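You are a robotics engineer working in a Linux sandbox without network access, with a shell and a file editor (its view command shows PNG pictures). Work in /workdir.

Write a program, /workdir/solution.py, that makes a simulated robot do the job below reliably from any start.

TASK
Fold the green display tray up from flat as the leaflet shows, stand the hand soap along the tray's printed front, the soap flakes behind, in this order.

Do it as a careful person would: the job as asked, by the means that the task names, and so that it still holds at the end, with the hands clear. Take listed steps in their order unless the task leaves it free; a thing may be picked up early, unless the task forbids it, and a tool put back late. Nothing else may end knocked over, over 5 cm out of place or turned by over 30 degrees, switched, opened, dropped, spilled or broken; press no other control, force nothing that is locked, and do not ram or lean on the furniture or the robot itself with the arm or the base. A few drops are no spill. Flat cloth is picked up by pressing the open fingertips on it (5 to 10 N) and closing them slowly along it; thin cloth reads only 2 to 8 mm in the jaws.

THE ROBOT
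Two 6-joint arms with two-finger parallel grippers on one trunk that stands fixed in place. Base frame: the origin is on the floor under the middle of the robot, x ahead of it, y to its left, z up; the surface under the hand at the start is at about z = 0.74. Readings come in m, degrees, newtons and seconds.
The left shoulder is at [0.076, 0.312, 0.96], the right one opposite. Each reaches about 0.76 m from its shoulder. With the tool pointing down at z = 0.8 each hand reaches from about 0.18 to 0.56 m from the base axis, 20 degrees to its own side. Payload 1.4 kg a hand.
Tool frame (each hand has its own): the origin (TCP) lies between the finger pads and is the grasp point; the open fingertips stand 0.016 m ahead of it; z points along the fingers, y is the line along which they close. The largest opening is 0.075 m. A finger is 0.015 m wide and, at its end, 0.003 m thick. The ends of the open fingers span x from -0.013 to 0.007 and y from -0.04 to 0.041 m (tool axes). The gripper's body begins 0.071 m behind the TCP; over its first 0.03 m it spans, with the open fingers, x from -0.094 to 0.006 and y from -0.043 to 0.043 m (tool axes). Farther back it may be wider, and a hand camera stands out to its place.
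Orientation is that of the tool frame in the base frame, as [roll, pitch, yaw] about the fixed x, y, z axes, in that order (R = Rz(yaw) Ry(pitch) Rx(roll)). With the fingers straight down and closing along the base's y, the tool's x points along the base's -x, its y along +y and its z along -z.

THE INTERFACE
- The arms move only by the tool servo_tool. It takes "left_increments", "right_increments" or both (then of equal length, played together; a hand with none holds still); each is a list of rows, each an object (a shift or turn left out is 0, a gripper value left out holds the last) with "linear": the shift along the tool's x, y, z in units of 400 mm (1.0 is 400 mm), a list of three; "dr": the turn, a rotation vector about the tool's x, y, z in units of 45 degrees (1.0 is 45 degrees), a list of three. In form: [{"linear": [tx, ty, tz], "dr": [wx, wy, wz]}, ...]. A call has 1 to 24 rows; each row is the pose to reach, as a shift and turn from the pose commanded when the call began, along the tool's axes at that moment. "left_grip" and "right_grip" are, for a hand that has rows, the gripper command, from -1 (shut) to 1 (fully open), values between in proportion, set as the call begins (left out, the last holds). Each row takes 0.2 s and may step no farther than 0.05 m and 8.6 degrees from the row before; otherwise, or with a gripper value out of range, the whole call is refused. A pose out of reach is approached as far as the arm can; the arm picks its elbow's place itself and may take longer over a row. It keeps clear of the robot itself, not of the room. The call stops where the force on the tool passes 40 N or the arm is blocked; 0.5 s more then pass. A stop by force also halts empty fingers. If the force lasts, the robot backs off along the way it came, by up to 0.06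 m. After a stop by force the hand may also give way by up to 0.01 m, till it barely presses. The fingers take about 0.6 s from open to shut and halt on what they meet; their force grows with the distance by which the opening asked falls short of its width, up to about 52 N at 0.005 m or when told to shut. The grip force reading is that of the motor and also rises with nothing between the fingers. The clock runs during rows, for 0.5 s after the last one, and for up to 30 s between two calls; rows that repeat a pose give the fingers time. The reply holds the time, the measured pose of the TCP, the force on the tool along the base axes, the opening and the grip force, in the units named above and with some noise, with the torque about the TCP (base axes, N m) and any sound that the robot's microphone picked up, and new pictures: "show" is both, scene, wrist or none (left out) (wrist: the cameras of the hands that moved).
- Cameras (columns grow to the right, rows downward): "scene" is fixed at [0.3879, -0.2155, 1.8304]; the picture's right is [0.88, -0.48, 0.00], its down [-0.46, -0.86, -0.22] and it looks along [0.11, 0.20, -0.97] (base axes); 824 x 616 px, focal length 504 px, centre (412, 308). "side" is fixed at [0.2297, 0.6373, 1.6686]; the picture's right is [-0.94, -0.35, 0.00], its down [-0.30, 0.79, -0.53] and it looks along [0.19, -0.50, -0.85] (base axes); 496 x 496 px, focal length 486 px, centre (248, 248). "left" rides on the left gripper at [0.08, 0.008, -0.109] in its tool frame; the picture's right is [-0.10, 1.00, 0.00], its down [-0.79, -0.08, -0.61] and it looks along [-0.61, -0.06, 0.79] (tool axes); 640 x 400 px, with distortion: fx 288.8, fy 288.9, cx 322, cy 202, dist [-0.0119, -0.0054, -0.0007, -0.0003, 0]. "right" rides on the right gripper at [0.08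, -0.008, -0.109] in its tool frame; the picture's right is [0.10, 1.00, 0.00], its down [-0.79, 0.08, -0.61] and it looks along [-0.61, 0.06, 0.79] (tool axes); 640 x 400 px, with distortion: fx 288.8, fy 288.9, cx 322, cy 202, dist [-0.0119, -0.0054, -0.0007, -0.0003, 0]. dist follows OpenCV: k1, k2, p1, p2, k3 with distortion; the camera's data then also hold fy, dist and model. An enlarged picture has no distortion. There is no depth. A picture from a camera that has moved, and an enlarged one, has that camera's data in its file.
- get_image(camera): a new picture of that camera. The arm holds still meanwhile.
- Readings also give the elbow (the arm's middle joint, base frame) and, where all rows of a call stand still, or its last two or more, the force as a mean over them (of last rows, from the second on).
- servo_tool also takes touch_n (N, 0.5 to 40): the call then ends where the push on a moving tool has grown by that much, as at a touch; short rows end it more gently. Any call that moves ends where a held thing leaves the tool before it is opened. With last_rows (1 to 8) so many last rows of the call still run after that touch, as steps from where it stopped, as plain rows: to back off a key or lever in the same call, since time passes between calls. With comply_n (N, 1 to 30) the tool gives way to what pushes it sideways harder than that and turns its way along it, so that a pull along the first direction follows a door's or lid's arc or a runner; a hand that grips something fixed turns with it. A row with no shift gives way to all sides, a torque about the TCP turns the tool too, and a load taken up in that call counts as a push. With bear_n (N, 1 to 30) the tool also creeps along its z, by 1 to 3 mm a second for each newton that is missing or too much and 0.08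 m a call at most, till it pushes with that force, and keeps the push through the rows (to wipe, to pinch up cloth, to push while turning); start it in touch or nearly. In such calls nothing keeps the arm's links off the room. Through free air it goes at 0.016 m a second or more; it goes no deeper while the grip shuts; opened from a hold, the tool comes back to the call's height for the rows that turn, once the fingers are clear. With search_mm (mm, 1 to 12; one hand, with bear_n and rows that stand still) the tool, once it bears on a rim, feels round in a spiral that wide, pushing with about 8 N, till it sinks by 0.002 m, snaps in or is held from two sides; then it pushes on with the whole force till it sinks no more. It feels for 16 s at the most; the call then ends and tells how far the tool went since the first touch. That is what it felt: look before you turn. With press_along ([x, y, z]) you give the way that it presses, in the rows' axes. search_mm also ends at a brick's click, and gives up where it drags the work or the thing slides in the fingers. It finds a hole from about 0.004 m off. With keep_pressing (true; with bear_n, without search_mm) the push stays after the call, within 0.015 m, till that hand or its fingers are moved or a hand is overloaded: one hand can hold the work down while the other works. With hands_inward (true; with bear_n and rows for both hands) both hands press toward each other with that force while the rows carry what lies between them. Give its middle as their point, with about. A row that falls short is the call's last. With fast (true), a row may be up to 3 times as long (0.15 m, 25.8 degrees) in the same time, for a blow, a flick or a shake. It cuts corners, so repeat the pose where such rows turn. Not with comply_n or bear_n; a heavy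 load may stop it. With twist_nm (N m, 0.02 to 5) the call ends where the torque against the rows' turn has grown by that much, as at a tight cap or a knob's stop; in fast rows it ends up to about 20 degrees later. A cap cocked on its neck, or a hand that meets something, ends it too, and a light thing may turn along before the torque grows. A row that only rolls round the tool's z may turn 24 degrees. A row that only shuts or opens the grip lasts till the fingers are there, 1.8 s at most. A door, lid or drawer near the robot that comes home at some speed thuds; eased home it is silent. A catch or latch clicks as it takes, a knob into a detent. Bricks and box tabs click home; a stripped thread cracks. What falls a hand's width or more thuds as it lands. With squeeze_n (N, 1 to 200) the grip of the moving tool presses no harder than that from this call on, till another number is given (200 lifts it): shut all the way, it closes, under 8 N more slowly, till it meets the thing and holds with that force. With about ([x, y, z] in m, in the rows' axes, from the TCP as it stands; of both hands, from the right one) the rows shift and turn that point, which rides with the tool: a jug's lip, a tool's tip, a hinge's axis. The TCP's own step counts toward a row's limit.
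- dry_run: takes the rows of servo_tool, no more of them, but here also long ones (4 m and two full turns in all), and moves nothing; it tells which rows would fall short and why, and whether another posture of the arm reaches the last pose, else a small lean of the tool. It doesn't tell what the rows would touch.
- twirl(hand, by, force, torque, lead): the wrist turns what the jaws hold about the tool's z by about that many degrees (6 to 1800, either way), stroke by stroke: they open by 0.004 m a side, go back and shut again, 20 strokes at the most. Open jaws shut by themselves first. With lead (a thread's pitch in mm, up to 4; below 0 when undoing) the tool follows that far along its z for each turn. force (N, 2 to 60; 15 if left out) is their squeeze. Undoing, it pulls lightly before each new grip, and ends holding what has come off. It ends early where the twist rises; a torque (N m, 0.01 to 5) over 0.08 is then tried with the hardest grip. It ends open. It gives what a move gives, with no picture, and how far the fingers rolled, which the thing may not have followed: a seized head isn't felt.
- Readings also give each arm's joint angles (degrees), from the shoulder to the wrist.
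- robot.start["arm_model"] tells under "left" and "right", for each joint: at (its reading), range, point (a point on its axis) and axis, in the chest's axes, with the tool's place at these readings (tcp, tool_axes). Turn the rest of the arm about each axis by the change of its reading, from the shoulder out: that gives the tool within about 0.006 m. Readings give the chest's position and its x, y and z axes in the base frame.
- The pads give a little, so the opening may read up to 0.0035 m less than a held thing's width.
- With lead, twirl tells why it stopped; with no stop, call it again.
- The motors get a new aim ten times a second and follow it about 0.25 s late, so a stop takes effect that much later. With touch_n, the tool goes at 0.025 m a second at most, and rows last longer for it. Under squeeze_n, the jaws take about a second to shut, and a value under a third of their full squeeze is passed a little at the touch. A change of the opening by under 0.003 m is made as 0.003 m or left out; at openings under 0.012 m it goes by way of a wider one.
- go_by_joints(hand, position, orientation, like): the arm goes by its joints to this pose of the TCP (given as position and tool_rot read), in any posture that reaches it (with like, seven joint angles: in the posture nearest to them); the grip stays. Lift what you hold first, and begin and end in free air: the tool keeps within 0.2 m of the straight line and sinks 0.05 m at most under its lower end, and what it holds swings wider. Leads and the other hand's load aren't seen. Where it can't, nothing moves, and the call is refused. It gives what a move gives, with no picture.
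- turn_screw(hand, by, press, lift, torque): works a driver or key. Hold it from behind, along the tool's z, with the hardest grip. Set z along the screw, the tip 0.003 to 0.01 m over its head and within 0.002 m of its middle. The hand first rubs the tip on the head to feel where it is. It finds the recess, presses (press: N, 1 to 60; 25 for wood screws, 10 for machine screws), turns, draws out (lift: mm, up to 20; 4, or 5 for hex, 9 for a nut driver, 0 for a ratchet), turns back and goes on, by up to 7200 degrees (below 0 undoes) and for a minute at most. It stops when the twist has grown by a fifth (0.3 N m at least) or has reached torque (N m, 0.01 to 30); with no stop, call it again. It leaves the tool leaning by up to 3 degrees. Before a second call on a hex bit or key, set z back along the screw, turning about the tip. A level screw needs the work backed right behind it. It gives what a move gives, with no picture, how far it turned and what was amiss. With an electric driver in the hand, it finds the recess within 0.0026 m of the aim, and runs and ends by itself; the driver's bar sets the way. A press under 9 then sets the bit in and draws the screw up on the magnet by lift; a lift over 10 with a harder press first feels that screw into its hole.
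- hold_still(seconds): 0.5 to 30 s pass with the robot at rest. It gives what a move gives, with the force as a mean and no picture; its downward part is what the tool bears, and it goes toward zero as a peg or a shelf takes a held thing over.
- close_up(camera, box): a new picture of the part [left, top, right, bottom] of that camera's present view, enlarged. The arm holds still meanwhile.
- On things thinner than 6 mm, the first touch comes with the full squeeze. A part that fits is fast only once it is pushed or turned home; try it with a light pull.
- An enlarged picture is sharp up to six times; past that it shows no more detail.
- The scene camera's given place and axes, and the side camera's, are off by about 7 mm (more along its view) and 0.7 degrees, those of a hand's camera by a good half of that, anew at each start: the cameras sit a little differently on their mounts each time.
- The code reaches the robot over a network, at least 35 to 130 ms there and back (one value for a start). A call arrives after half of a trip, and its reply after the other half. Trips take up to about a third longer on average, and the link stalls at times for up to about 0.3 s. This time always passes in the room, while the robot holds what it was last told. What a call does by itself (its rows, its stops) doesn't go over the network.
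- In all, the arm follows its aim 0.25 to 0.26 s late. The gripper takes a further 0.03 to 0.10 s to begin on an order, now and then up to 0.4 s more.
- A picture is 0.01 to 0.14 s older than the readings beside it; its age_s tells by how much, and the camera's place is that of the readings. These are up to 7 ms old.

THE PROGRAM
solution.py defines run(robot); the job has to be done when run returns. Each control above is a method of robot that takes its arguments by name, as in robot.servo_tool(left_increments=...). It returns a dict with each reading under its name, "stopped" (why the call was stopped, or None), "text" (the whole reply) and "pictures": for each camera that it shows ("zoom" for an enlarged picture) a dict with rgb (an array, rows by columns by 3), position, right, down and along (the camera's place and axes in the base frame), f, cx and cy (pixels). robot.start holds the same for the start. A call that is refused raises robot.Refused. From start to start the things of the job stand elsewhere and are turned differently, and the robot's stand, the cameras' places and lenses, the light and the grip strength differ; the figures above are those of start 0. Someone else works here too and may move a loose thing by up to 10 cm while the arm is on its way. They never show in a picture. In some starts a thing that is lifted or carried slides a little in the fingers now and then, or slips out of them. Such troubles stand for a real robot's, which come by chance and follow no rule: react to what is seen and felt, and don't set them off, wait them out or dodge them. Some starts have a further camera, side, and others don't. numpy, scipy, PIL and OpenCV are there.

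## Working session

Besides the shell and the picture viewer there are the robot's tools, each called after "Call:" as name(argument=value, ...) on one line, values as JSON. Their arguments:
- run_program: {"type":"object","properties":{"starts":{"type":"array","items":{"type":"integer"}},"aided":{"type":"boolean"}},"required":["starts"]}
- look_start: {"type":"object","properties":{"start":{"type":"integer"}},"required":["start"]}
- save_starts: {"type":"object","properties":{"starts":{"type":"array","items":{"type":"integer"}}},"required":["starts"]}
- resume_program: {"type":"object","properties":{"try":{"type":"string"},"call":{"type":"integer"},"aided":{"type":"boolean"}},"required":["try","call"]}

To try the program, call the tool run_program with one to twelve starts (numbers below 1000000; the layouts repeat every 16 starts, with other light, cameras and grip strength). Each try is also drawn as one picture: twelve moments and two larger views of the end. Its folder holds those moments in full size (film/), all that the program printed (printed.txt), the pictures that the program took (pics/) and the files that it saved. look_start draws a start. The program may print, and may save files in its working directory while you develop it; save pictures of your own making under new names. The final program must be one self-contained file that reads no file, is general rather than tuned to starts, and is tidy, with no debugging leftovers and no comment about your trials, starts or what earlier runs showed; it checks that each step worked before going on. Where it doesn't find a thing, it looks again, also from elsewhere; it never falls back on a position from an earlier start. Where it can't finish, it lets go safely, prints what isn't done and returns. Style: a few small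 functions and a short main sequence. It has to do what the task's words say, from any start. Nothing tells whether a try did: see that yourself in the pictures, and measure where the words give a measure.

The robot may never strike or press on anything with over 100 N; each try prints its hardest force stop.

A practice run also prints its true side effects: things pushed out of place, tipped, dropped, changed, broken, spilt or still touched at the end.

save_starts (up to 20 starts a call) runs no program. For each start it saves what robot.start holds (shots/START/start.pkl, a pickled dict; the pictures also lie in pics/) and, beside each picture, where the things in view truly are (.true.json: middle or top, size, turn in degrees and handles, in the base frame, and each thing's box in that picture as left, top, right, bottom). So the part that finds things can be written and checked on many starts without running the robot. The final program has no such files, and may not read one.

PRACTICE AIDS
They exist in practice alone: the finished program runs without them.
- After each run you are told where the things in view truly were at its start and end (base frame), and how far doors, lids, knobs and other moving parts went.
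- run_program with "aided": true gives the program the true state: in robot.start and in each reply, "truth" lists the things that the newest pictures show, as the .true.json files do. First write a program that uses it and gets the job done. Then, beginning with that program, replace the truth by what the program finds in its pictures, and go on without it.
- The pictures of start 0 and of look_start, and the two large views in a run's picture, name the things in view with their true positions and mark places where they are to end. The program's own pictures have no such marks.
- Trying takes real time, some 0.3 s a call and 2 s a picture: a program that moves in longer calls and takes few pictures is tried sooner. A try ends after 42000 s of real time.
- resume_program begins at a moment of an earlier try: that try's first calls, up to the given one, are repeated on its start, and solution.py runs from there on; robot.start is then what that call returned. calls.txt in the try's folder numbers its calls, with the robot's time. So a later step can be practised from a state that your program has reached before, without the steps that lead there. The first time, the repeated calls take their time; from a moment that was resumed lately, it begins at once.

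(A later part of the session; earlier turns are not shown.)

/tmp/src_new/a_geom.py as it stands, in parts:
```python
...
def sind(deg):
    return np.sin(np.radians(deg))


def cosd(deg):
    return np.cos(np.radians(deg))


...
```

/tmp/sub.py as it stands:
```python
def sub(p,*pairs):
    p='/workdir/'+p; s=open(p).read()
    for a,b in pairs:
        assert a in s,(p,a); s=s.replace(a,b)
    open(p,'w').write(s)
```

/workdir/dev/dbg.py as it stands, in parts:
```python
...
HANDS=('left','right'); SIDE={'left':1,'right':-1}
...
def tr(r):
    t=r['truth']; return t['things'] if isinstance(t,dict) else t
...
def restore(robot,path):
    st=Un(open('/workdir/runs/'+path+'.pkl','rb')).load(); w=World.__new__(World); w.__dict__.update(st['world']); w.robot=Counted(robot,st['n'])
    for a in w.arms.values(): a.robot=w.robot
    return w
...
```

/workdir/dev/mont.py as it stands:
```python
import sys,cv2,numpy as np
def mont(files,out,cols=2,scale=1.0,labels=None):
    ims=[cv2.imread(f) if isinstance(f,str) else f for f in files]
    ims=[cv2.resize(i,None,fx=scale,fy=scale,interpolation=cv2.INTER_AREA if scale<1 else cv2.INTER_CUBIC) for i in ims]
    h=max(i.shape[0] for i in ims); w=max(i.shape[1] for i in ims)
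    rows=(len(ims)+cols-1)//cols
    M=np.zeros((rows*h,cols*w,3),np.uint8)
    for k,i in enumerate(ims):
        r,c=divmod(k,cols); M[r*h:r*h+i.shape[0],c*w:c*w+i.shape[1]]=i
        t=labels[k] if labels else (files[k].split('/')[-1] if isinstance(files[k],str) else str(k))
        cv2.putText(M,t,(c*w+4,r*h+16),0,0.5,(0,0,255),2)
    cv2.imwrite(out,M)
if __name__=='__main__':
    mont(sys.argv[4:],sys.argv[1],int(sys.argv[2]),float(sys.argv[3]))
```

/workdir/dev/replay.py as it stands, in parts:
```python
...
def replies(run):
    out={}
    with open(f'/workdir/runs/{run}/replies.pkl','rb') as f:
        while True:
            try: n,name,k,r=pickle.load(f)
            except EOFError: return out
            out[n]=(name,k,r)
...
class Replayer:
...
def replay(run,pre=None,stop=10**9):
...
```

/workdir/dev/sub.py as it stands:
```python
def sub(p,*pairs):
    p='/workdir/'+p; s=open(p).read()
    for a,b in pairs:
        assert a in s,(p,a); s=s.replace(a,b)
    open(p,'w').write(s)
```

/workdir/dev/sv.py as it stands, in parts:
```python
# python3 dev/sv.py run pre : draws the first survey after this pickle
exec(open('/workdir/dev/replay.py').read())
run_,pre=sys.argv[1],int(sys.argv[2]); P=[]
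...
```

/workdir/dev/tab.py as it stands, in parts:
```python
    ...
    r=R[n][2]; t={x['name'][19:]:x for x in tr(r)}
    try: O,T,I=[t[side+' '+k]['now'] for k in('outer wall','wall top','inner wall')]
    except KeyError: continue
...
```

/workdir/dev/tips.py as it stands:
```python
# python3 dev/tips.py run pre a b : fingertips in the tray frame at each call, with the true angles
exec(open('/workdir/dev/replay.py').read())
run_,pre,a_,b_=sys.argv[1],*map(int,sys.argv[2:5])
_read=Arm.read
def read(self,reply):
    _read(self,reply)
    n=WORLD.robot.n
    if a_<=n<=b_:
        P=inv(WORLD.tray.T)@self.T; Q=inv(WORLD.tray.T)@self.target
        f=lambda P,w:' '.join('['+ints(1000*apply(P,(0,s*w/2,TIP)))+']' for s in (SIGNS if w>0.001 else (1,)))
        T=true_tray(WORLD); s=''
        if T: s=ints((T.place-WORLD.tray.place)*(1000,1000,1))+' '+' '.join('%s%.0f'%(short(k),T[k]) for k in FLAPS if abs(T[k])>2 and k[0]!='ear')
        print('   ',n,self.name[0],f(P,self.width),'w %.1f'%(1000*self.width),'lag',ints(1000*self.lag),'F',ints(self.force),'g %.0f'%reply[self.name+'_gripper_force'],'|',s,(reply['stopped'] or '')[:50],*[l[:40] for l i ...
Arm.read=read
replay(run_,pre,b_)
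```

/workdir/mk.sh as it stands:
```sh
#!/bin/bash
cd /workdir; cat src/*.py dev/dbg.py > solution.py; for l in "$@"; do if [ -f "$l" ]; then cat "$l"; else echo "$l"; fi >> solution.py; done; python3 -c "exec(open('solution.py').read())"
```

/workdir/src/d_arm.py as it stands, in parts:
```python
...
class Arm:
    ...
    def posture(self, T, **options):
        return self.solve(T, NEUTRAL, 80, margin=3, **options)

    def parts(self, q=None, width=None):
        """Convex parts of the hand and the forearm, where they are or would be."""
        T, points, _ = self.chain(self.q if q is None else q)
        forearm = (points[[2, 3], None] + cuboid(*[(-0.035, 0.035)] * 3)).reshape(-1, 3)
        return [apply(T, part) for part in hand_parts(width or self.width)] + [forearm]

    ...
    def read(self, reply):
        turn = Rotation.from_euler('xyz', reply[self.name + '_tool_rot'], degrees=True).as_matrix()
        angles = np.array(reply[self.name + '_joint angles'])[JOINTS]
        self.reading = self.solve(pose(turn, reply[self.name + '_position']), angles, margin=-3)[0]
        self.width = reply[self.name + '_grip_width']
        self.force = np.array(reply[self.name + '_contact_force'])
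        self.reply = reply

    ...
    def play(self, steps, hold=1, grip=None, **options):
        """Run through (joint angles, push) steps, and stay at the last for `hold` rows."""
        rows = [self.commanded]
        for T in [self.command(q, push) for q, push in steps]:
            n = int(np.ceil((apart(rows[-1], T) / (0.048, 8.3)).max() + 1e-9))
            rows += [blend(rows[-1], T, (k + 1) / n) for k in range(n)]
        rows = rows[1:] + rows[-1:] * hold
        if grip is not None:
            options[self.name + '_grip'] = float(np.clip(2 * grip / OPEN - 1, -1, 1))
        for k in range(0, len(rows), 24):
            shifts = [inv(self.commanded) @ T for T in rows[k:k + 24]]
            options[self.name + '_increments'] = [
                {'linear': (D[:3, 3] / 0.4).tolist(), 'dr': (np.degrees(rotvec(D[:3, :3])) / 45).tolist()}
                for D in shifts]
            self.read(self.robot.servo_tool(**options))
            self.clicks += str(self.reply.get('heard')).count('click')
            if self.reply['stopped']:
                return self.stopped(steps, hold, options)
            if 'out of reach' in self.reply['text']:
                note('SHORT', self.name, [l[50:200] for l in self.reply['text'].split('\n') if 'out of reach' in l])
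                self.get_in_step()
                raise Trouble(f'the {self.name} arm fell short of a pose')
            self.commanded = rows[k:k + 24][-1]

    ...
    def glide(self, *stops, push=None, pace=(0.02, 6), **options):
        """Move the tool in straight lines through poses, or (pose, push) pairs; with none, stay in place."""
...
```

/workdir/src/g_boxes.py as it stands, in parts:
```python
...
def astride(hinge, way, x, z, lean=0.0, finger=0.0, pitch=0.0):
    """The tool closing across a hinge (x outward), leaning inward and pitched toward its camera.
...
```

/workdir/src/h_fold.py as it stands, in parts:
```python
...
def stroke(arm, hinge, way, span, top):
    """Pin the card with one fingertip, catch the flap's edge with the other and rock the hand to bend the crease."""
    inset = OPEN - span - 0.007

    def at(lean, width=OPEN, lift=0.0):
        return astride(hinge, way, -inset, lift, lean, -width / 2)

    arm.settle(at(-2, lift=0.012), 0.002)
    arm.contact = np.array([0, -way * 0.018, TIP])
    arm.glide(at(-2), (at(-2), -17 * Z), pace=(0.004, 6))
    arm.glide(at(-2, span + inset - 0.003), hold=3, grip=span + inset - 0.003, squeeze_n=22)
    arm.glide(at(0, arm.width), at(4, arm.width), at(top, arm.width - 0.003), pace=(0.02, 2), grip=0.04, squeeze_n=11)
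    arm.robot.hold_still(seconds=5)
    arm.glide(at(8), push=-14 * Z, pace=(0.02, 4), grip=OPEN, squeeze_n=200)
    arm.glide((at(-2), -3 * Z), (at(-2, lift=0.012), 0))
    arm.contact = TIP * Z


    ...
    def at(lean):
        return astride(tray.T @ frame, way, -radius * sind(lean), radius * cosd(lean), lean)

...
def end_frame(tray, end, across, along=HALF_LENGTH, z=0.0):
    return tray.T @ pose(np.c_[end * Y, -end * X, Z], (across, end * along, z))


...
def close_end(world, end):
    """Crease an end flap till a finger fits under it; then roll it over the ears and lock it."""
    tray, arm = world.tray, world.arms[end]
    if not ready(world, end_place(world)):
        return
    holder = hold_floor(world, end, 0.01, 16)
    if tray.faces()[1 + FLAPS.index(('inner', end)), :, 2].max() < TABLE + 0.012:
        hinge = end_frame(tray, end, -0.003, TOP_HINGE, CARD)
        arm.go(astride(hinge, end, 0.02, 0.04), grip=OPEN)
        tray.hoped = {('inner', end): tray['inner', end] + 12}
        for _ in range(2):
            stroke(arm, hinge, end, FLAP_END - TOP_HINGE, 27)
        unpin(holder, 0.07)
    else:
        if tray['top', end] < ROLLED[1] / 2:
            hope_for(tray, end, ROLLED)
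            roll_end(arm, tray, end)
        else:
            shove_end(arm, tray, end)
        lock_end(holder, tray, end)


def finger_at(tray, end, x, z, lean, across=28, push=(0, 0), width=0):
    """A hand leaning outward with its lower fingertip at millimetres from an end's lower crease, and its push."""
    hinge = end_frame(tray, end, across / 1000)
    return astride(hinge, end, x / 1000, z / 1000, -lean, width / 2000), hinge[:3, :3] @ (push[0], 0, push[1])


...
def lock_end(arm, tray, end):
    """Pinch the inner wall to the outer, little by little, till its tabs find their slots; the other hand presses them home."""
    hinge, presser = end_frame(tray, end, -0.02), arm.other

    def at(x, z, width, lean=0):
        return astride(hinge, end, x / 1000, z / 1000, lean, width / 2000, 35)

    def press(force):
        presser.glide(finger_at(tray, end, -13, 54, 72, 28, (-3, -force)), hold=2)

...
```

```bash
cd /workdir && cat dev/replay.py | head -40; cat > dev/tab2.py <<'EOF'
exec(open('/workdir/dev/replay.py').read())
R=replies(sys.argv[1]); side=sys.argv[4] if len(sys.argv)>4 else 'left'
e=lambda a:np.array([cosd(a),sind(a)])
P='right' if side=='left' else 'left'
for n in range(int(sys.argv[2]),int(sys.argv[3])+1):
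    if n not in R or isinstance(R[n][2],str) or 'time_s' not in R[n][2]: continue
    k,r=R[n][1],R[n][2]; t={x['name'][19:]:x for x in tr(r)}
    try: O,T,I=[t[side+' '+k]['now'] for k in('outer wall','wall top','inner wall')]
    except KeyError: continue
    tip=52.9*e(O)+6.8*e(O+T)+50.3*e(O+T+I)+(0,1.5)
    if tip[1]>float(os.environ.get('ZMAX',9)): continue
    who=''.join(h[0] for h in HANDS if h+'_increments' in k)
    g=k.get(P+'_grip'); 
    print(n,who,'' if g is None else 'g%.1f'%((g+1)*37.5),'' if 'squeeze_n' not in k else 's%d'%k['squeeze_n'],'%.0f %.0f %.0f'%(O,T,I),'e %.1f %.1f'%tuple(tip),'w%.1f f%.0f'%(1000*r[P+'_grip_width'],r[P+'_gripper_force']),'p%.0f'%r[side+'_contact_force'][2],'STOP' if r['stopped'] else '',r.get('heard') or '')
EOF
for r in 067 068; do echo $r; python3 dev/tab2.py ${r}_start9 400 480 left | head -40; done
```

```text
# usage: exec this, then w=replay('062_start9',141,stop=200)
exec(open('/workdir/dev/off.py').read())
RECORD=False
class Stop(Exception): pass
def replies(run):
    out={}
    with open(f'/workdir/runs/{run}/replies.pkl','rb') as f:
        while True:
            try: n,name,k,r=pickle.load(f)
            except EOFError: return out
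            out[n]=(name,k,r)
def picture_data(run,n,R=None):
    r=(R or replies(run))[n][2]; p=dict(next(iter(r['pictures'].values()))); p['rgb']=cv2.imread(f'/workdir/runs/{run}/c%03d.png'%n)[...,::-1]; return p
class Replayer:
    class Refused(Exception): pass
    def __init__(s,run,n,stop):
        s.run,s.n,s.stop,s.R=run,n,stop,replies(run); p=f'/workdir/runs/{run}/start.pkl'
        s.start=pickle.load(open(p,'rb')) if os.path.exists(p) else None
    def __getattr__(s,name):
        def call(**k):
            s.n+=1
            if s.n>s.stop or s.n not in s.R: raise Stop(s.n)
            nm,k0,r=s.R[s.n]
            if nm!=name: raise Stop(f'diverged at {s.n}: {name} for {nm}')
            if isinstance(r,str): raise s.Refused(r)
            r=dict(r)
            if r['pictures']: r['pictures']={c:picture_data(s.run,s.n,s.R) for c in r['pictures']}
            return r
        return call
def replay(run,pre=None,stop=10**9):
    global WORLD
    rb=Replayer(run,pre or 0,stop)
    try:
        if pre: WORLD=restore(rb,f'{run}/pre{pre}'); work(WORLD)
        else:
            WORLD=World(Counted(rb))
            for a in WORLD.arms.values(): a.get_in_step()
            any(attempt(WORLD,explore) for _ in range(4)); work(WORLD)
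    except Stop as e: print('stop',e)
    return WORLD
067
424 r g24.0  88 74 88 e -21.8 8.9 w22.4 f2 p1 STOP 
425 l   88 75 87 e -21.8 8.9 w22.7 f2 p7  
426 r g24.0  89 76 88 e -20.1 8.1 w22.4 f0 p7  
427 l   89 77 87 e -20.3 8.1 w22.4 f1 p-3  
428 r g0.0 s7 90 70 110 e -6.3 6.5 w9.0 f16 p-2  
429 l   90 70 110 e -6.4 6.5 w9.0 f17 p18  
430 r g16.0 s200 90 70 108 e -7.8 6.5 w16.0 f0 p18  
431 l   90 70 108 e -7.8 6.5 w16.0 f0 p-2  
432 r g0.0 s12 90 70 110 e -6.3 6.4 w9.0 f21 p-2  
433 l   90 70 110 e -6.3 6.4 w9.0 f21 p18  
434 r g16.0 s200 90 70 108 e -7.8 6.5 w15.7 f0 p18  
435 l   90 70 108 e -7.8 6.5 w15.7 f0 p-0  
436 r g0.0 s20 90 70 111 e -6.3 6.5 w8.6 f32 p-2  
437 l   90 70 110 e -6.4 6.5 w8.6 f32 p17  
438 r g16.0 s200 90 70 108 e -7.8 6.5 w15.7 f0 p19  
439 l   90 70 109 e -7.8 6.5 w15.7 f0 p1  
440 r g0.0 s30 90 70 110 e -6.4 6.4 w8.6 f35 p1  
441 l   90 70 110 e -6.4 6.4 w8.6 f35 p18  
442 r g16.0 s200 90 70 108 e -7.9 6.5 w15.7 f0 p19  
443 l   90 70 109 e -7.9 6.5 w15.7 f0 p-3  
068
421 r g24.0  88 75 86 e -22.1 8.9 w22.7 f2 p1 STOP 
422 l   88 76 86 e -22.1 8.9 w22.7 f2 p6  
423 r g24.0  88 77 86 e -21.2 8.4 w22.4 f1 p6  
424 l   89 77 86 e -21.0 8.2 w22.4 f1 p-1  
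425 r g0.0 s12 90 70 110 e -6.4 6.4 w9.0 f23 p-1  
426 l   90 70 110 e -6.3 6.4 w9.0 f24 p10  
427 r g14.0 s200 90 70 108 e -7.8 6.5 w13.8 f0 p10  
428 l   90 70 108 e -7.8 6.5 w13.8 f0 p20  
429 l   90 70 108 e -7.9 6.5 w13.8 f0 p-1  
430 r g0.0 s12 90 70 110 e -6.4 6.5 w9.0 f15 p-0  
431 l   90 70 110 e -6.4 6.4 w9.0 f15 p10  
432 r g14.0 s200 90 70 108 e -7.8 6.5 w14.1 f0 p10  
433 l   90 70 108 e -7.9 6.5 w14.1 f0 p24  
434 l   90 70 108 e -7.9 6.5 w14.1 f0 p-1  
435 r g0.0 s12 90 70 110 e -6.4 6.5 w9.0 f15 p-1  
436 l   90 70 110 e -6.4 6.5 w9.0 f15 p10  
437 r g14.0 s200 90 70 109 e -7.7 6.5 w14.1 f0 p11  
438 l   90 70 109 e -7.9 6.5 w14.1 f0 p2 STOP 
439 r g34.1 s200 90 70 109 e -7.9 6.5 w33.9 f0 p1  
```

```bash
cd /workdir && cat > /tmp/e.py <<'EOF'
exec(open('/workdir/dev/sub.py').read())
sub('src/h_fold.py',
("""    for _ in range(2):
        press(7)
        for width in np.arange(13, 6.5, -0.7):
            arm.glide(at(1.5, 12, 10), grip=width / 1000, hold=4)
            arm.glide(grip=0.017, hold=1)
            if arm.clicks + presser.clicks:
                break
        press(22)
""","""    for force in (15, 21):
        press(7)
        for width in np.arange(13, 6.5, -0.6):
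            arm.glide(at(1.5, 12, 10), grip=width / 1000, hold=4)
            press(force)
            arm.glide(grip=0.017, hold=1)
            if arm.clicks + presser.clicks:
                break
        press(22)
"""))
EOF
python3 /tmp/e.py; ./mk.sh "RESUME='064_start9/pre395'" "TRIES=5"
```

```text
(no output)
```

Call:
resume_program(try="064_start9", call=395, aided=true)

```text
start 9: the program ran to its end; ended at 1660 s after 388 calls; force stops 0; side effects: none; picture: runs/070_start9/film.png
truly, at the start (base frame, m): green display tray middle [0.363, 0.035, 0.741], turned -83.0 degrees; hand soap box middle [0.301, 0.449, 0.78], turned 45.0 degrees; hand soap box middle [0.436, 0.372, 0.78], turned 161.0 degrees; hand soap box middle [0.543, 0.295, 0.78], turned -22.0 degrees; soap flakes box middle [0.421, -0.271, 0.802], turned 110.0 degrees; soap flakes box middle [0.526, -0.168, 0.802], turned -174.0 degrees; green display tray right inner wall middle [0.386, -0.158, 0.741], turned to 0.0 degrees (shut 90.0, open 0.0); green display tray left inner wall middle [0.341, 0.227, 0.741], turned to 0.0 degrees (shut 90.0, open 0.0); green display tray right wall top middle [0.383, -0.129, 0.741], turned to 0.0 degrees (shut 90.0, open 0.0); green display tray right front ear middle [0.293, -0.107, 0.741], turned to 0.0 degrees (shut 90.0, open 0.0); green display tray left wall top middle [0.344, 0.198, 0.741], turned to 0.0 degrees (shut 90.0, open 0.0); green display tray right outer wall middle [0.379, -0.1, 0.741], turned to 0.0 degrees (shut 90.0, open 0.0); green display tray left outer wall middle [0.348, 0.169, 0.741], turned to 0.0 degrees (shut 90.0, open 0.0)
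truly, at the end (base frame, m): green display tray middle [0.376, 0.022, 0.741], turned -90.0 degrees; hand soap box middle [0.342, 0.018, 0.783], turned -89.0 degrees; hand soap box middle [0.343, -0.045, 0.783], turned 91.0 degrees; hand soap box middle [0.342, 0.086, 0.783], turned -89.0 degrees; soap flakes box middle [0.403, 0.074, 0.805], turned 90.0 degrees; soap flakes box middle [0.405, -0.026, 0.805], turned -89.0 degrees; green display tray left wall top middle [0.375, 0.127, 0.795], turned to 82.3 degrees (shut 90.0, open 0.0); green display tray right wall top middle [0.376, -0.083, 0.794], turned to 93.7 degrees (shut 90.0, open 0.0); green display tray left front ear middle [0.34, 0.127, 0.767], turned to 89.5 degrees (shut 90.0, open 0.0); green display tray left outer wall middle [0.375, 0.13, 0.768], turned to 89.5 degrees (shut 90.0, open 0.0); green display tray left inner wall middle [0.375, 0.123, 0.769], turned to 96.9 degrees (shut 90.0, open 0.0); green display tray right front ear middle [0.342, -0.084, 0.767], turned to 89.5 degrees (shut 90.0, open 0.0); green display tray right outer wall middle [0.376, -0.087, 0.768], turned to 89.5 degrees (shut 90.0, open 0.0); green display tray left back ear middle [0.41, 0.127, 0.767], turned to 89.5 degrees (shut 90.0, open 0.0); green display tray right inner wall middle [0.376, -0.08, 0.768], turned to 85.5 degrees (shut 90.0, open 0.0); green display tray right back ear middle [0.411, -0.083, 0.767], turned to 89.5 degrees (shut 90.0, open 0.0)
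truly, parts that move: green display tray right inner wall turns from 90 (shut) to 0 (open) degrees: 0 at the start, 0 to 107.3 on the way, 85.5 at the end; green display tray left inner wall turns from 90 (shut) to 0 (open) degrees: 0 at the start, 0 to 108.8 on the way, 96.9 at the end; green display tray right wall top turns from 90 (shut) to 0 (open) degrees: 0 at the start, 0 to 98.4 on the way, 93.7 at the end; green display tray right front ear turns from 90 (shut) to 0 (open) degrees: 0 at the start, 0 to 89.6 on the way, 89.5 at the end; green display tray left wall top turns from 90 (shut) to 0 (open) degrees: 0 at the start, 0 to 82.4 on the way, 82.3 at the end; green display tray right outer wall turns from 90 (shut) to 0 (open) degrees: 0 at the start, -0.1 to 89.9 on the way, 89.5 at the end; green display tray left outer wall turns from 90 (shut) to 0 (open) degrees: 0 at the start, 0 to 89.9 on the way, 89.5 at the end; green display tray front wall turns from 90 (shut) to 0 (open) degrees: 81.9 at the start, 81.7 to 89.4 on the way, 89.4 at the end
/97 E+-92/90 E--87/90 O-92/90 T-89/94 I-89/86 s[ 1.5 -6.4  0.  -1.1]
== stand soap box 2 in the tray
  pk 610 l 1.00 tip 0,-2,1 s 0,-1,0,0,0,0
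  grip 90 0 0 0.0518
  pk 620 l 0.97 tip 1,0,0 T -1,-1,0 s 0,0,2,0,1,0
  lag [-2.7 -3.4 -6.3]
  lag [-1.2  1.9 -5.3]
  pk 629 l 0.96 tip 1,-1,0 T 0,0,0 s 0,0,0,0,0,0
  lag [-1.4 -0.3 -1.8]
  lag [ 0.3  0.5 -2.6]
[642] 675s 0.378,0.018,-0 err 2,-4,-0.0 W+90/89 W-89/89 E++87/90 E-+86/90 O+92/90 T+90/82 I+102/97 E+-92/90 E--87/90 O-92/90 T-89/94 I-89/86 s[ 1.1 -6.4  0.  -1. ] s[ 2.1 -8.2  0.  -1. ]
== stand soap box 3 in the tray
  pk 652 l 0.99 tip 0,-2,1 s -3,-3,0,0,0,2
  grip 90 0 0 0.0518
  pk 663 l 0.96 tip 0,2,0 T 0,0,0 s -1,0,6,0,1,1
  lag [-0.7 -1.7 -3.8]
  lag [ 0.5 -0.6 -2.2]
  pk 673 l 0.97 tip 0,3,0 T -1,-1,0 s 0,0,0,0,0,0
  lag [-0.8  0.2 -0.7]
  lag [-2.4 -0.1 -3.2]
[683] 768s 0.378,0.017,0 err 2,-5,0.1 W+90/89 W-90/89 E++87/90 E-+86/90 O+91/90 T+88/82 I+100/97 E+-92/90 E--87/90 O-92/90 T-89/94 I-89/86 s[ 2.1 -4.9  0.  -0.9] s[ 1.4 -6.7  0.  -0.9] s[ 2.3 -7.5  0.  -0.9]
== stand flakes box 1 in the tray
  pk 693 r 1.00 tip 2,0,1 f -1,2,0,0,0,-1
  grip 90 30 0 0.055
  pk 704 r 0.96 tip -1,-1,0 T 0,1,0 f 0,-1,2,0,0,-1
  lag [-3.1  0.8 -6. ]
  lag [ 1.7 -1.8  0.7]
  pk 713 r 0.97 tip 0,-1,-1 T 0,0,0 f 0,0,0,0,0,0
  lag [ 1.9  0.3 -1.5]
  lag [-1.2  0.2  1.8]
[722] 853s 0.379,0.016,0 err 3,-6,0.1 W+90/89 W-90/89 E++87/90 E-+86/90 O+91/90 T+88/82 I+100/97 E+-92/90 E--87/90 O-92/90 T-89/94 I-89/86 s[ 2.8 -6.   0.  -0.9] s[ 2.  -7.8  0.  -0.9] s[ 2.9 -8.6  0.  -0.9] f[ 3.  -4.7  0.5  0.1]
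== stand flakes box 2 in the tray
  aside flakes [ 0.265 -0.53 ] [ 0.45 -0.25]
  pk 732 r 0.79 tip 1,1,1 f -4,3,0,0,0,-1
  grip 90 0 0 0.055
  pk 740 r 0.84 tip 0,0,0 f 0,0,2,0,0,0
[743] 898s 0.378,0.016,0 err 2,-6,0.4 W+90/89 W-90/89 E++87/90 E-+86/90 O+91/90 T+88/82 I+100/97 E+-92/90 E--87/90 O-92/90 T-89/94 I-89/86 s[ 1.5 -6.   0.  -0.6] s[ 1.3 -7.8  0.  -0.6] s[ 1.9 -8.6  0.  -0.6] f[ 1.8 -4.4  0.5  0.4]
== stand flakes box 2 in the tray
  pk 753 r 1.00 tip 3,1,2 f 8,5,0,0,0,0
  grip 90 30 0 0.055
  pk 763 r 0.97 tip 0,-2,0 T 0,2,0 f 3,0,1,0,0,0
  lag [0.9 2.6 3.9]
  lag [1.7 1.  4.7]
  pk 771 r 0.92 tip 0,0,0 T 0,1,0 f 0,0,0,0,0,0
  lag [-0.8 -0.4 -0.6]
  lag [0.  0.2 1.2]
[778] 975s 0.379,0.015,0 err 3,-7,0.1 W+90/89 W-90/89 E++87/90 E-+86/90 O+92/90 T+88/82 I+100/97 E+-92/90 E--87/90 O-92/90 T-89/94 I-89/86 s[ 2.4 -6.9  0.  -0.9] s[ 1.8 -8.7  0.  -0.9] s[ 2.6 -9.5  0.  -0.9] f[ 0.9 -7.6  0.5 -0.9] f[ 2.7 -5.6  0.5  0.1]
```

View /workdir/runs/070_start9/film.png

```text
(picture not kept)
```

```bash
cd /workdir; head -32 runs/070_start9/printed.txt | cut -c1-170; ZMAX=7 python3 dev/tab2.py 070_start9 400 480 left | head -40;  ZMAX=7 python3 dev/tab2.py 070_start9 480 570 right | head -40
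```

```text
[395] 16s 0.384,-0.000,1 err 2,-5,-0.4 W+81/82 W-82/82 E++87/88 E-+87/87 I+14/17 E+-94/87 E--87/87
== roll the left end over
  pk 407 r 0.97 tip 2,0,1 T -2,1,0
STOP stopped in row 3 (right hand): the held thing left the tool; the commanded pose is now the measured one
STOP stopped in row 4 (right hand): the held thing left the tool; the commanded pose is now the measured one
STOP stopped in row 3 (right hand): the held thing left the tool; the commanded pose is now the measured one
  lock 8.200000000000003 2
[461] 192s 0.381,0.006,2 err 2,-7,-0.6 W+87/88 W-88/88 E++87/90 E-+87/90 O+91/90 T+89/82 I+102/97 E+-94/87 E--87/87
== roll the right end over
  pk 472 l 0.85 tip 2,0,0 T -1,0,0
[494] 305s 0.382,0.008,2 err 3,-5,-0.8 W+88/88 W-88/88 E++87/90 E-+86/90 O+91/90 T+89/82 I+102/97 E+-93/87 E--87/87 I-17/15
== roll the right end over
  pk 506 l 0.84 tip 2,1,0 T -1,-1,0
  lock 8.200000000000003 2
[554] 486s 0.379,0.018,0 err 2,-5,-0.7 W+89/89 W-90/89 E++87/90 E-+86/90 O+91/90 T+89/82 I+102/97 E+-92/90 E--87/90 O-92/90 T-89/95 I-89/85
== stand soap box 1 in the tray
  pk 565 l 0.99 tip -1,-2,2 s -1,0,0,0,0,0
  grip -90 0 0 0.0518
  pk 576 l 0.97 tip 1,1,0 T -1,-1,0 s -2,0,4,1,0,0
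  lag [-3.1 -2.8 -7.2]
  lag [-1.5  1.5 -5. ]
  pk 587 l 0.95 tip 1,1,0 T -1,-1,0 s 0,0,0,0,0,0
  lag [-0.3  1.  -4.2]
  lag [-1.2  1.1 -6.9]
[600] 582s 0.379,0.018,-0 err 3,-4,-0.1 W+90/89 W-90/89 E++87/90 E-+86/90 O+92/90 T+89/82 I+102/97 E+-92/90 E--87/90 O-92/90 T-89/94 I-89/86 s[ 1.5 -6.4  0.  -1.1]
== stand soap box 2 in the tray
  pk 610 l 1.00 tip 0,-2,1 s 0,-1,0,0,0,0
  grip 90 0 0 0.0518
  pk 620 l 0.97 tip 1,0,0 T -1,-1,0 s 0,0,2,0,1,0
  lag [-2.7 -3.4 -6.3]
  lag [-1.2  1.9 -5.3]
  pk 629 l 0.96 tip 1,-1,0 T 0,0,0 s 0,0,0,0,0,0
425 r g18.0  89 77 93 e -15.2 6.7 w16.6 f4 p6  
426 l   89 77 93 e -15.2 6.7 w16.6 f4 p3  
427 r g13.0  90 71 104 e -10.9 6.6 w12.8 f5 p1 STOP 
428 l   90 71 104 e -10.9 6.6 w12.8 f5 p8  
429 r g13.0  90 71 104 e -10.9 6.6 w12.8 f5 p8  
430 l   90 71 104 e -10.9 6.6 w12.8 f5 p15  
431 r g17.0  89 71 104 e -10.9 6.6 w16.6 f0 p16  
432 r g12.4  90 70 109 e -7.8 6.5 w12.2 f0 p0 STOP 
433 l   90 70 108 e -7.8 6.5 w12.2 f0 p12  
434 r g12.4  90 70 108 e -7.8 6.5 w12.2 f1 p12  
435 l   90 70 108 e -7.9 6.5 w12.2 f0 p12  
436 r g17.0  90 70 108 e -7.9 6.5 w17.0 f0 p12  
437 r g11.8  90 70 108 e -8.0 6.5 w12.2 f0 p12  
438 l   90 70 108 e -8.0 6.5 w12.2 f0 p12  
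439 r g17.0  90 70 108 e -8.1 6.5 w17.0 f0 p12  
440 r g11.2  90 70 108 e -8.1 6.4 w11.2 f0 p12  
441 l   90 70 108 e -8.1 6.4 w11.2 f1 p12  
442 r g17.0  90 70 108 e -8.1 6.5 w17.3 f0 p12  
443 r g10.6  90 70 108 e -8.1 6.4 w10.9 f3 p11  
444 l   90 70 108 e -8.1 6.4 w10.9 f4 p12  
445 r g17.0  90 70 108 e -8.2 6.5 w17.0 f0 p12  
446 r g10.0  90 70 108 e -7.9 6.4 w10.6 f4 p12  
447 l   90 70 108 e -7.9 6.4 w10.6 f5 p12  
448 r g17.0  90 70 108 e -8.0 6.5 w16.6 f0 p12  
449 r g9.4  90 70 108 e -7.7 6.4 w10.2 f6 p11  
450 l   90 70 108 e -7.7 6.4 w10.2 f5 p13  
451 r g17.0  90 70 108 e -7.8 6.5 w17.3 f0 p13  
452 r g8.8  90 72 108 e -6.4 6.2 w9.3 f3 p12  
453 l   90 73 107 e -6.3 6.1 w9.3 f3 p11  
454 r g17.0  90 77 102 e -7.5 5.7 w17.3 f0 p11  
455 r g8.2  90 78 102 e -6.3 5.5 w9.0 f29 p12  
456 l   90 78 102 e -6.3 5.5 w9.0 f29 p12  
457 r g17.0  90 80 99 e -7.4 5.3 w16.6 f0 p11  click, click
458 l   90 82 97 e -7.4 5.1 w16.6 f0 p20  
459 l   90 82 97 e -7.4 5.1 w16.6 f0 p-3  
460 r g75.0 s200 90 82 97 e -7.4 5.1 w74.9 f0 p-4  
461 r   90 82 97 e -7.4 5.1 w74.9 f0 p-4  
462 r g75.0 s200 90 82 97 e -7.4 5.1 w74.9 f0 p-3  
463 r g75.0 s200 90 82 97 e -7.4 5.1 w74.9 f0 p-2  
464 l  s200 90 82 97 e -7.4 5.1 w74.9 f0 p1  
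480 r   0 0 0 e 110.0 1.7 w0.0 f35 p3  
481 r   -0 0 0 e 110.0 1.8 w0.0 f35 p20  
482 r  s22 -0 0 -0 e 110.0 1.8 w0.0 f34 p18  
521 l g24.0  89 98 62 e -24.1 6.7 w23.7 f10 p10  
522 l g18.0  89 93 68 e -23.0 6.8 w22.1 f30 p11  
523 r   89 92 69 e -22.9 6.8 w21.8 f29 p9  
524 l g13.0  90 74 96 e -14.9 6.7 w15.4 f18 p8  
525 r   90 74 96 e -14.7 6.7 w15.4 f16 p16  
526 l g17.0  89 76 94 e -14.9 6.7 w17.3 f0 p16  
527 l g12.4  89 75 97 e -14.0 6.7 w14.7 f19 p16  
528 r   89 75 97 e -13.9 6.7 w14.7 f18 p17  
529 l g17.0  89 75 96 e -14.2 6.7 w16.6 f0 p17  
530 l g11.8  89 74 99 e -13.2 6.6 w14.1 f18 p17  
531 r   89 74 99 e -13.2 6.6 w14.1 f18 p17  
532 l g17.0  89 74 98 e -13.3 6.7 w17.0 f0 p16  
533 l g11.2  89 73 100 e -12.7 6.6 w13.8 f15 p17  
534 r   89 73 100 e -12.7 6.6 w13.8 f14 p17  
535 l g17.0  89 73 100 e -12.8 6.7 w16.6 f0 p17  
536 l g10.6  90 71 104 e -11.1 6.6 w12.5 f15 p16  
537 r   90 71 104 e -10.9 6.6 w12.2 f14 p16  
538 l g17.0  89 71 104 e -10.9 6.6 w17.3 f0 p17  
539 l g10.0  90 70 107 e -8.4 6.5 w10.6 f3 p16  
540 r   90 70 107 e -8.4 6.5 w10.6 f3 p16  
541 l g17.0  90 70 107 e -8.3 6.5 w16.6 f0 p16  
542 l g9.4  90 70 107 e -8.4 6.5 w10.6 f6 p16  
543 r   90 70 107 e -8.4 6.5 w10.2 f6 p16  
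544 l g17.0  90 70 107 e -8.4 6.5 w17.3 f0 p16  
545 l g8.8  90 70 107 e -8.4 6.5 w10.2 f8 p16  
546 r   90 70 107 e -8.4 6.5 w10.2 f8 p16  
547 l g17.0  90 70 107 e -8.4 6.5 w17.3 f0 p17  
548 l g8.2  90 73 107 e -6.3 6.1 w9.0 f20 p17  
549 r   90 73 107 e -6.3 6.1 w9.0 f20 p15  
550 l g17.0  89 87 92 e -7.5 4.6 w17.0 f0 p15  click, click
551 r   90 95 85 e -6.3 3.6 w17.0 f0 p22  
552 r   90 95 85 e -6.4 3.6 w17.0 f0 p-3  
553 l g75.0 s200 90 95 85 e -6.4 3.6 w74.9 f0 p-3  
554 l   90 95 85 e -6.4 3.6 w74.9 f0 p-3  
555 l g75.0 s200 90 95 85 e -6.4 3.6 w74.9 f0 p-2  
556 l g75.0 s200 90 95 85 e -6.4 3.6 w74.9 f0 p-3  
557 r  s200 90 95 85 e -6.4 3.6 w74.9 f0 p1  
```

```bash
cd /workdir && ls v | head -80; ls runs/070_start9/ | grep png | tr '\n' ' ' | cut -c1-900
```

```text
a.png
b.png
top16.png
c400.png c401.png c402.png c407.png c465.png c466.png c467.png c472.png c499.png c500.png c501.png c506.png c558.png c559.png c560.png c565.png c576.png c577.png c587.png c588.png c603.png c604.png c605.png c610.png c620.png c621.png c629.png c630.png c645.png c646.png c647.png c652.png c663.png c664.png c673.png c674.png c686.png c687.png c688.png c693.png c704.png c705.png c713.png c714.png c725.png c726.png c727.png c732.png c740.png c747.png c748.png c749.png c753.png c763.png c764.png c771.png c772.png c781.png c782.png c783.png film.png 
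```

```bash
cd /workdir && python3 dev/mont.py v/a.png 2 1 runs/070_start9/c781.png runs/070_start9/c782.png runs/070_start9/c771.png runs/070_start9/c772.png; python3 -c "
import cv2
im=cv2.imread('runs/070_start9/c783.png'); c=im[0:260,330:700]; cv2.imwrite('v/b.png',cv2.resize(c,None,fx=3,fy=3,interpolation=cv2.INTER_CUBIC))"
```

```text
(no output)
```

View /workdir/v/a.png

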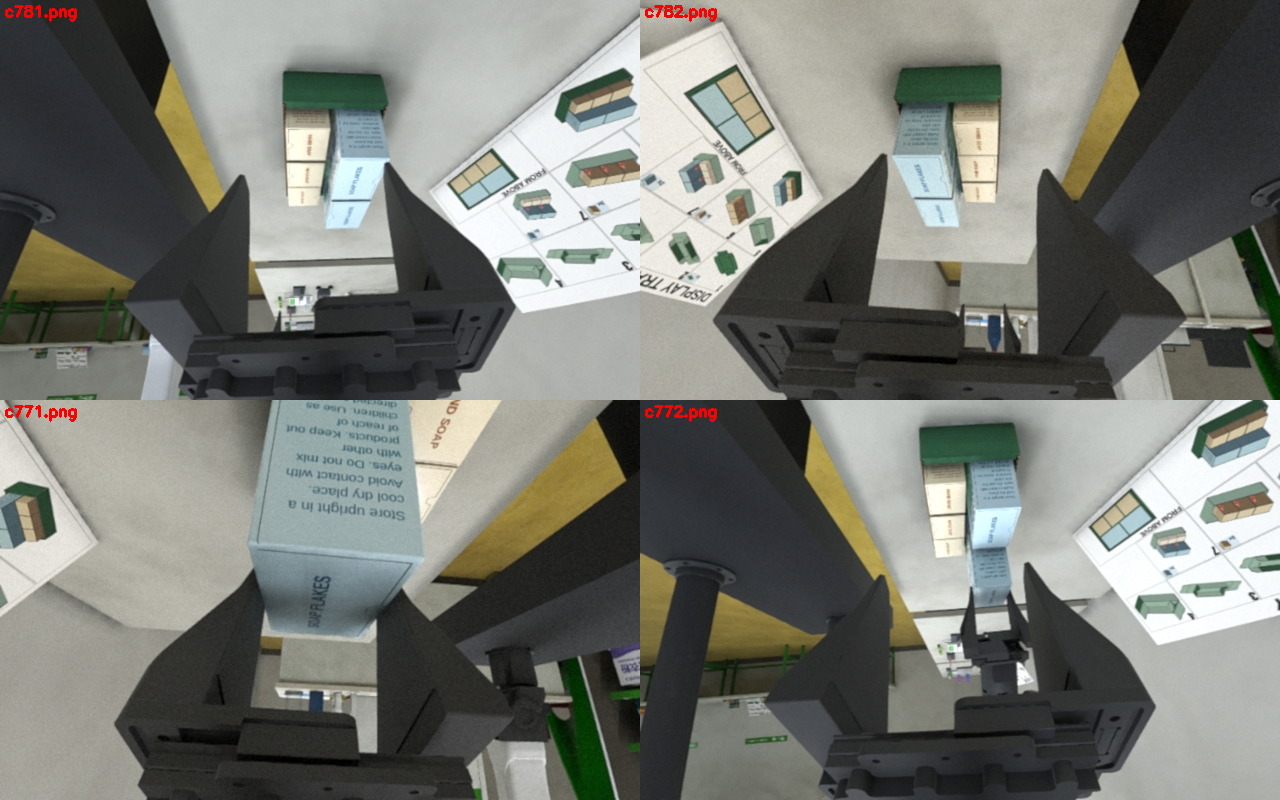

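View /workdir/v/b.png

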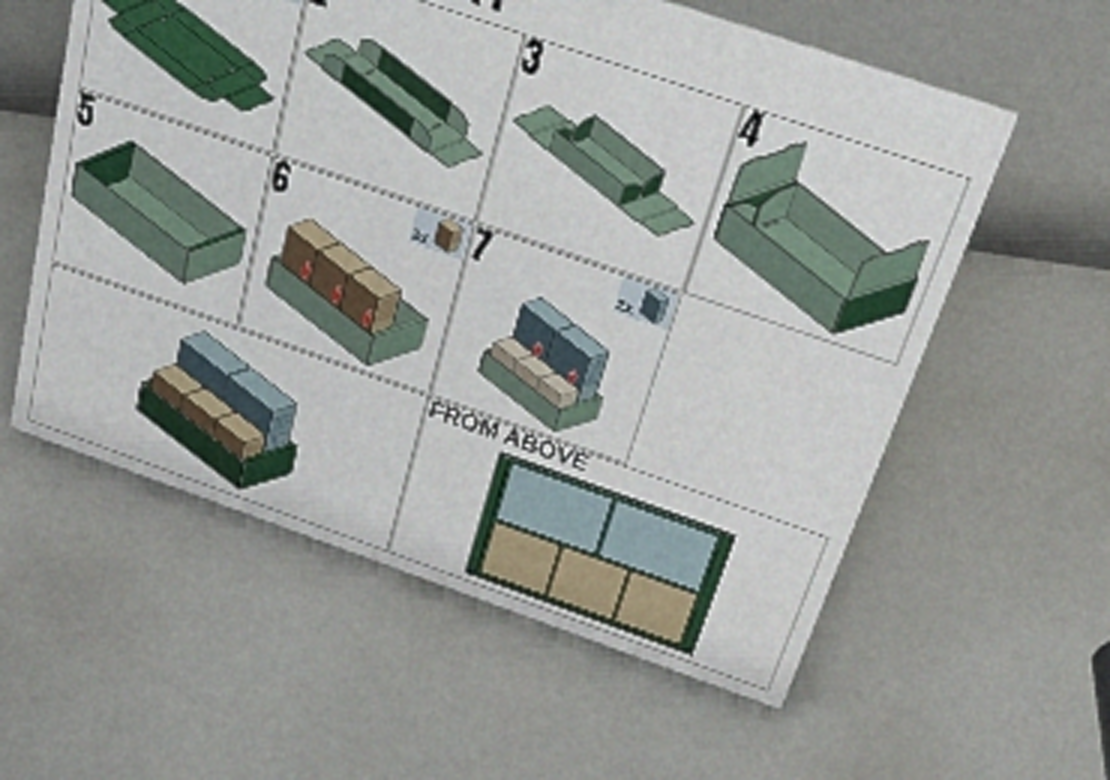

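```bash
cd /workdir && cat > /tmp/c.py <<'EOF'
exec(open('/workdir/dev/replay.py').read())
from scipy.spatial import ConvexHull
from scipy.optimize import minimize
w=restore(Replayer('070_start9',395,0),'070_start9/pre461')
def dist(A,B):
    # GJK-like by NNLS
    from scipy.optimize import nnls
    D=(A[:,None]-B[None]).reshape(-1,3)
    M=np.r_[D.T*1000,1e3*np.ones((1,len(D)))]; x,_=nnls(M,np.r_[0,0,0,1e3]); return np.linalg.norm(D.T@x/x.sum())*1000
for x0 in (0.38,0.42):
  w.tray.place[:]=x0,0,0
  for end in (1,-1):
    pres,pin_=w.arms[end],w.arms[-end]
    hinge=end_frame(w.tray,end,-0.02)
    Tp=astride(hinge,end,0.0015,0.012,0,0.0085,35); qp,m=pin_.posture(Tp)
    for lean in (72,64,58,52,45):
        T=finger_at(w.tray,end,-13,54,lean,28)[0]; q,m2=pres.posture(T)
        A=pin_.parts(qp,0.017); B=pres.parts(q,0.0001)
        d=np.array([[dist(a,b) for b in B] for a in A])
        print(x0,end,lean,round(m,4),round(m2,4),d.min().round(1),np.unravel_index(d.argmin(),d.shape), d[:,2:].min().round(1))
EOF
python3 /tmp/c.py; python3 dev/tips.py 070_start9 395 455 459
```

```text
0.38 1 72 0.0 0.0 13.2 (np.int64(2), np.int64(2)) 13.2
0.38 1 64 0.0 0.0 3.8 (np.int64(2), np.int64(2)) 3.8
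0.38 1 58 0.0 0.0 3.7 (np.int64(2), np.int64(2)) 3.7
0.38 1 52 0.0 0.0 3.7 (np.int64(2), np.int64(2)) 3.7
0.38 1 45 0.0 0.0 3.7 (np.int64(2), np.int64(2)) 3.7
0.38 -1 72 0.0 0.0 13.2 (np.int64(2), np.int64(2)) 13.2
0.38 -1 64 0.0 0.0 3.8 (np.int64(2), np.int64(2)) 3.8
0.38 -1 58 0.0 0.0 3.7 (np.int64(2), np.int64(2)) 3.7
0.38 -1 52 0.0 0.0 3.7 (np.int64(2), np.int64(2)) 3.7
0.38 -1 45 0.0 0.0 3.7 (np.int64(2), np.int64(2)) 3.7
0.42 1 72 0.0 0.0 13.2 (np.int64(2), np.int64(2)) 13.2
0.42 1 64 0.0 0.0 3.8 (np.int64(2), np.int64(2)) 3.8
0.42 1 58 0.0 0.0 3.7 (np.int64(2), np.int64(2)) 3.7
0.42 1 52 0.0 0.0 3.7 (np.int64(2), np.int64(2)) 3.7
0.42 1 45 0.0 0.0 3.7 (np.int64(2), np.int64(2)) 3.7
0.42 -1 72 0.0 0.0 13.2 (np.int64(2), np.int64(2)) 13.2
0.42 -1 64 0.0 0.0 3.8 (np.int64(2), np.int64(2)) 3.8
0.42 -1 58 0.0 0.0 3.7 (np.int64(2), np.int64(2)) 3.7
0.42 -1 52 0.0 0.0 3.7 (np.int64(2), np.int64(2)) 3.7
0.42 -1 45 0.0 0.0 3.7 (np.int64(2), np.int64(2)) 3.7
[395] 1s 0.384,-0.000,1 err 2,-5,-0.4 W+81/82 W-82/82 E++87/88 E-+87/87 I+14/17 E+-94/87 E--87/87
== roll the left end over
  pk 407 r 0.97 tip 2,0,1 T -2,1,0
STOP stopped in row 3 (right hand): the held thing left the tool; the commanded pose is now the measured one
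STOP stopped in row 4 (right hand): the held thing left the tool; the commanded pose is now the measured one
STOP stopped in row 3 (right hand): the held thing left the tool; the commanded pose is now the measured one
    455 r [-20,115,14] [-20,106,14] w 9.0 lag 0,5,2 F 0,0,0 g 29 | -2,9,1 W+84 W-84 O+90 T+78 I+102 
    456 l [25,91,48] w 0.0 lag -3,-4,-6 F 2,-2,12 g 38 | -2,9,1 W+84 W-84 O+90 T+78 I+102 
    457 r [-20,118,14] [-20,102,14] w 16.6 lag 0,5,2 F 0,0,0 g 0 | -2,9,1 W+86 W-86 O+90 T+80 I+99  heard: click, click
    458 l [25,92,46] w 0.0 lag -3,-3,-8 F 0,-3,20 g 38 | -2,9,1 W+88 W-88 O+90 T+82 I+97 
  lock 8.200000000000003 2
    459 l [27,179,108] w 0.0 lag -1,0,-2 F 2,-1,-3 g 39 | -1,13,2 W+88 W-88 O+90 T+82 I+97 
stop 460
```

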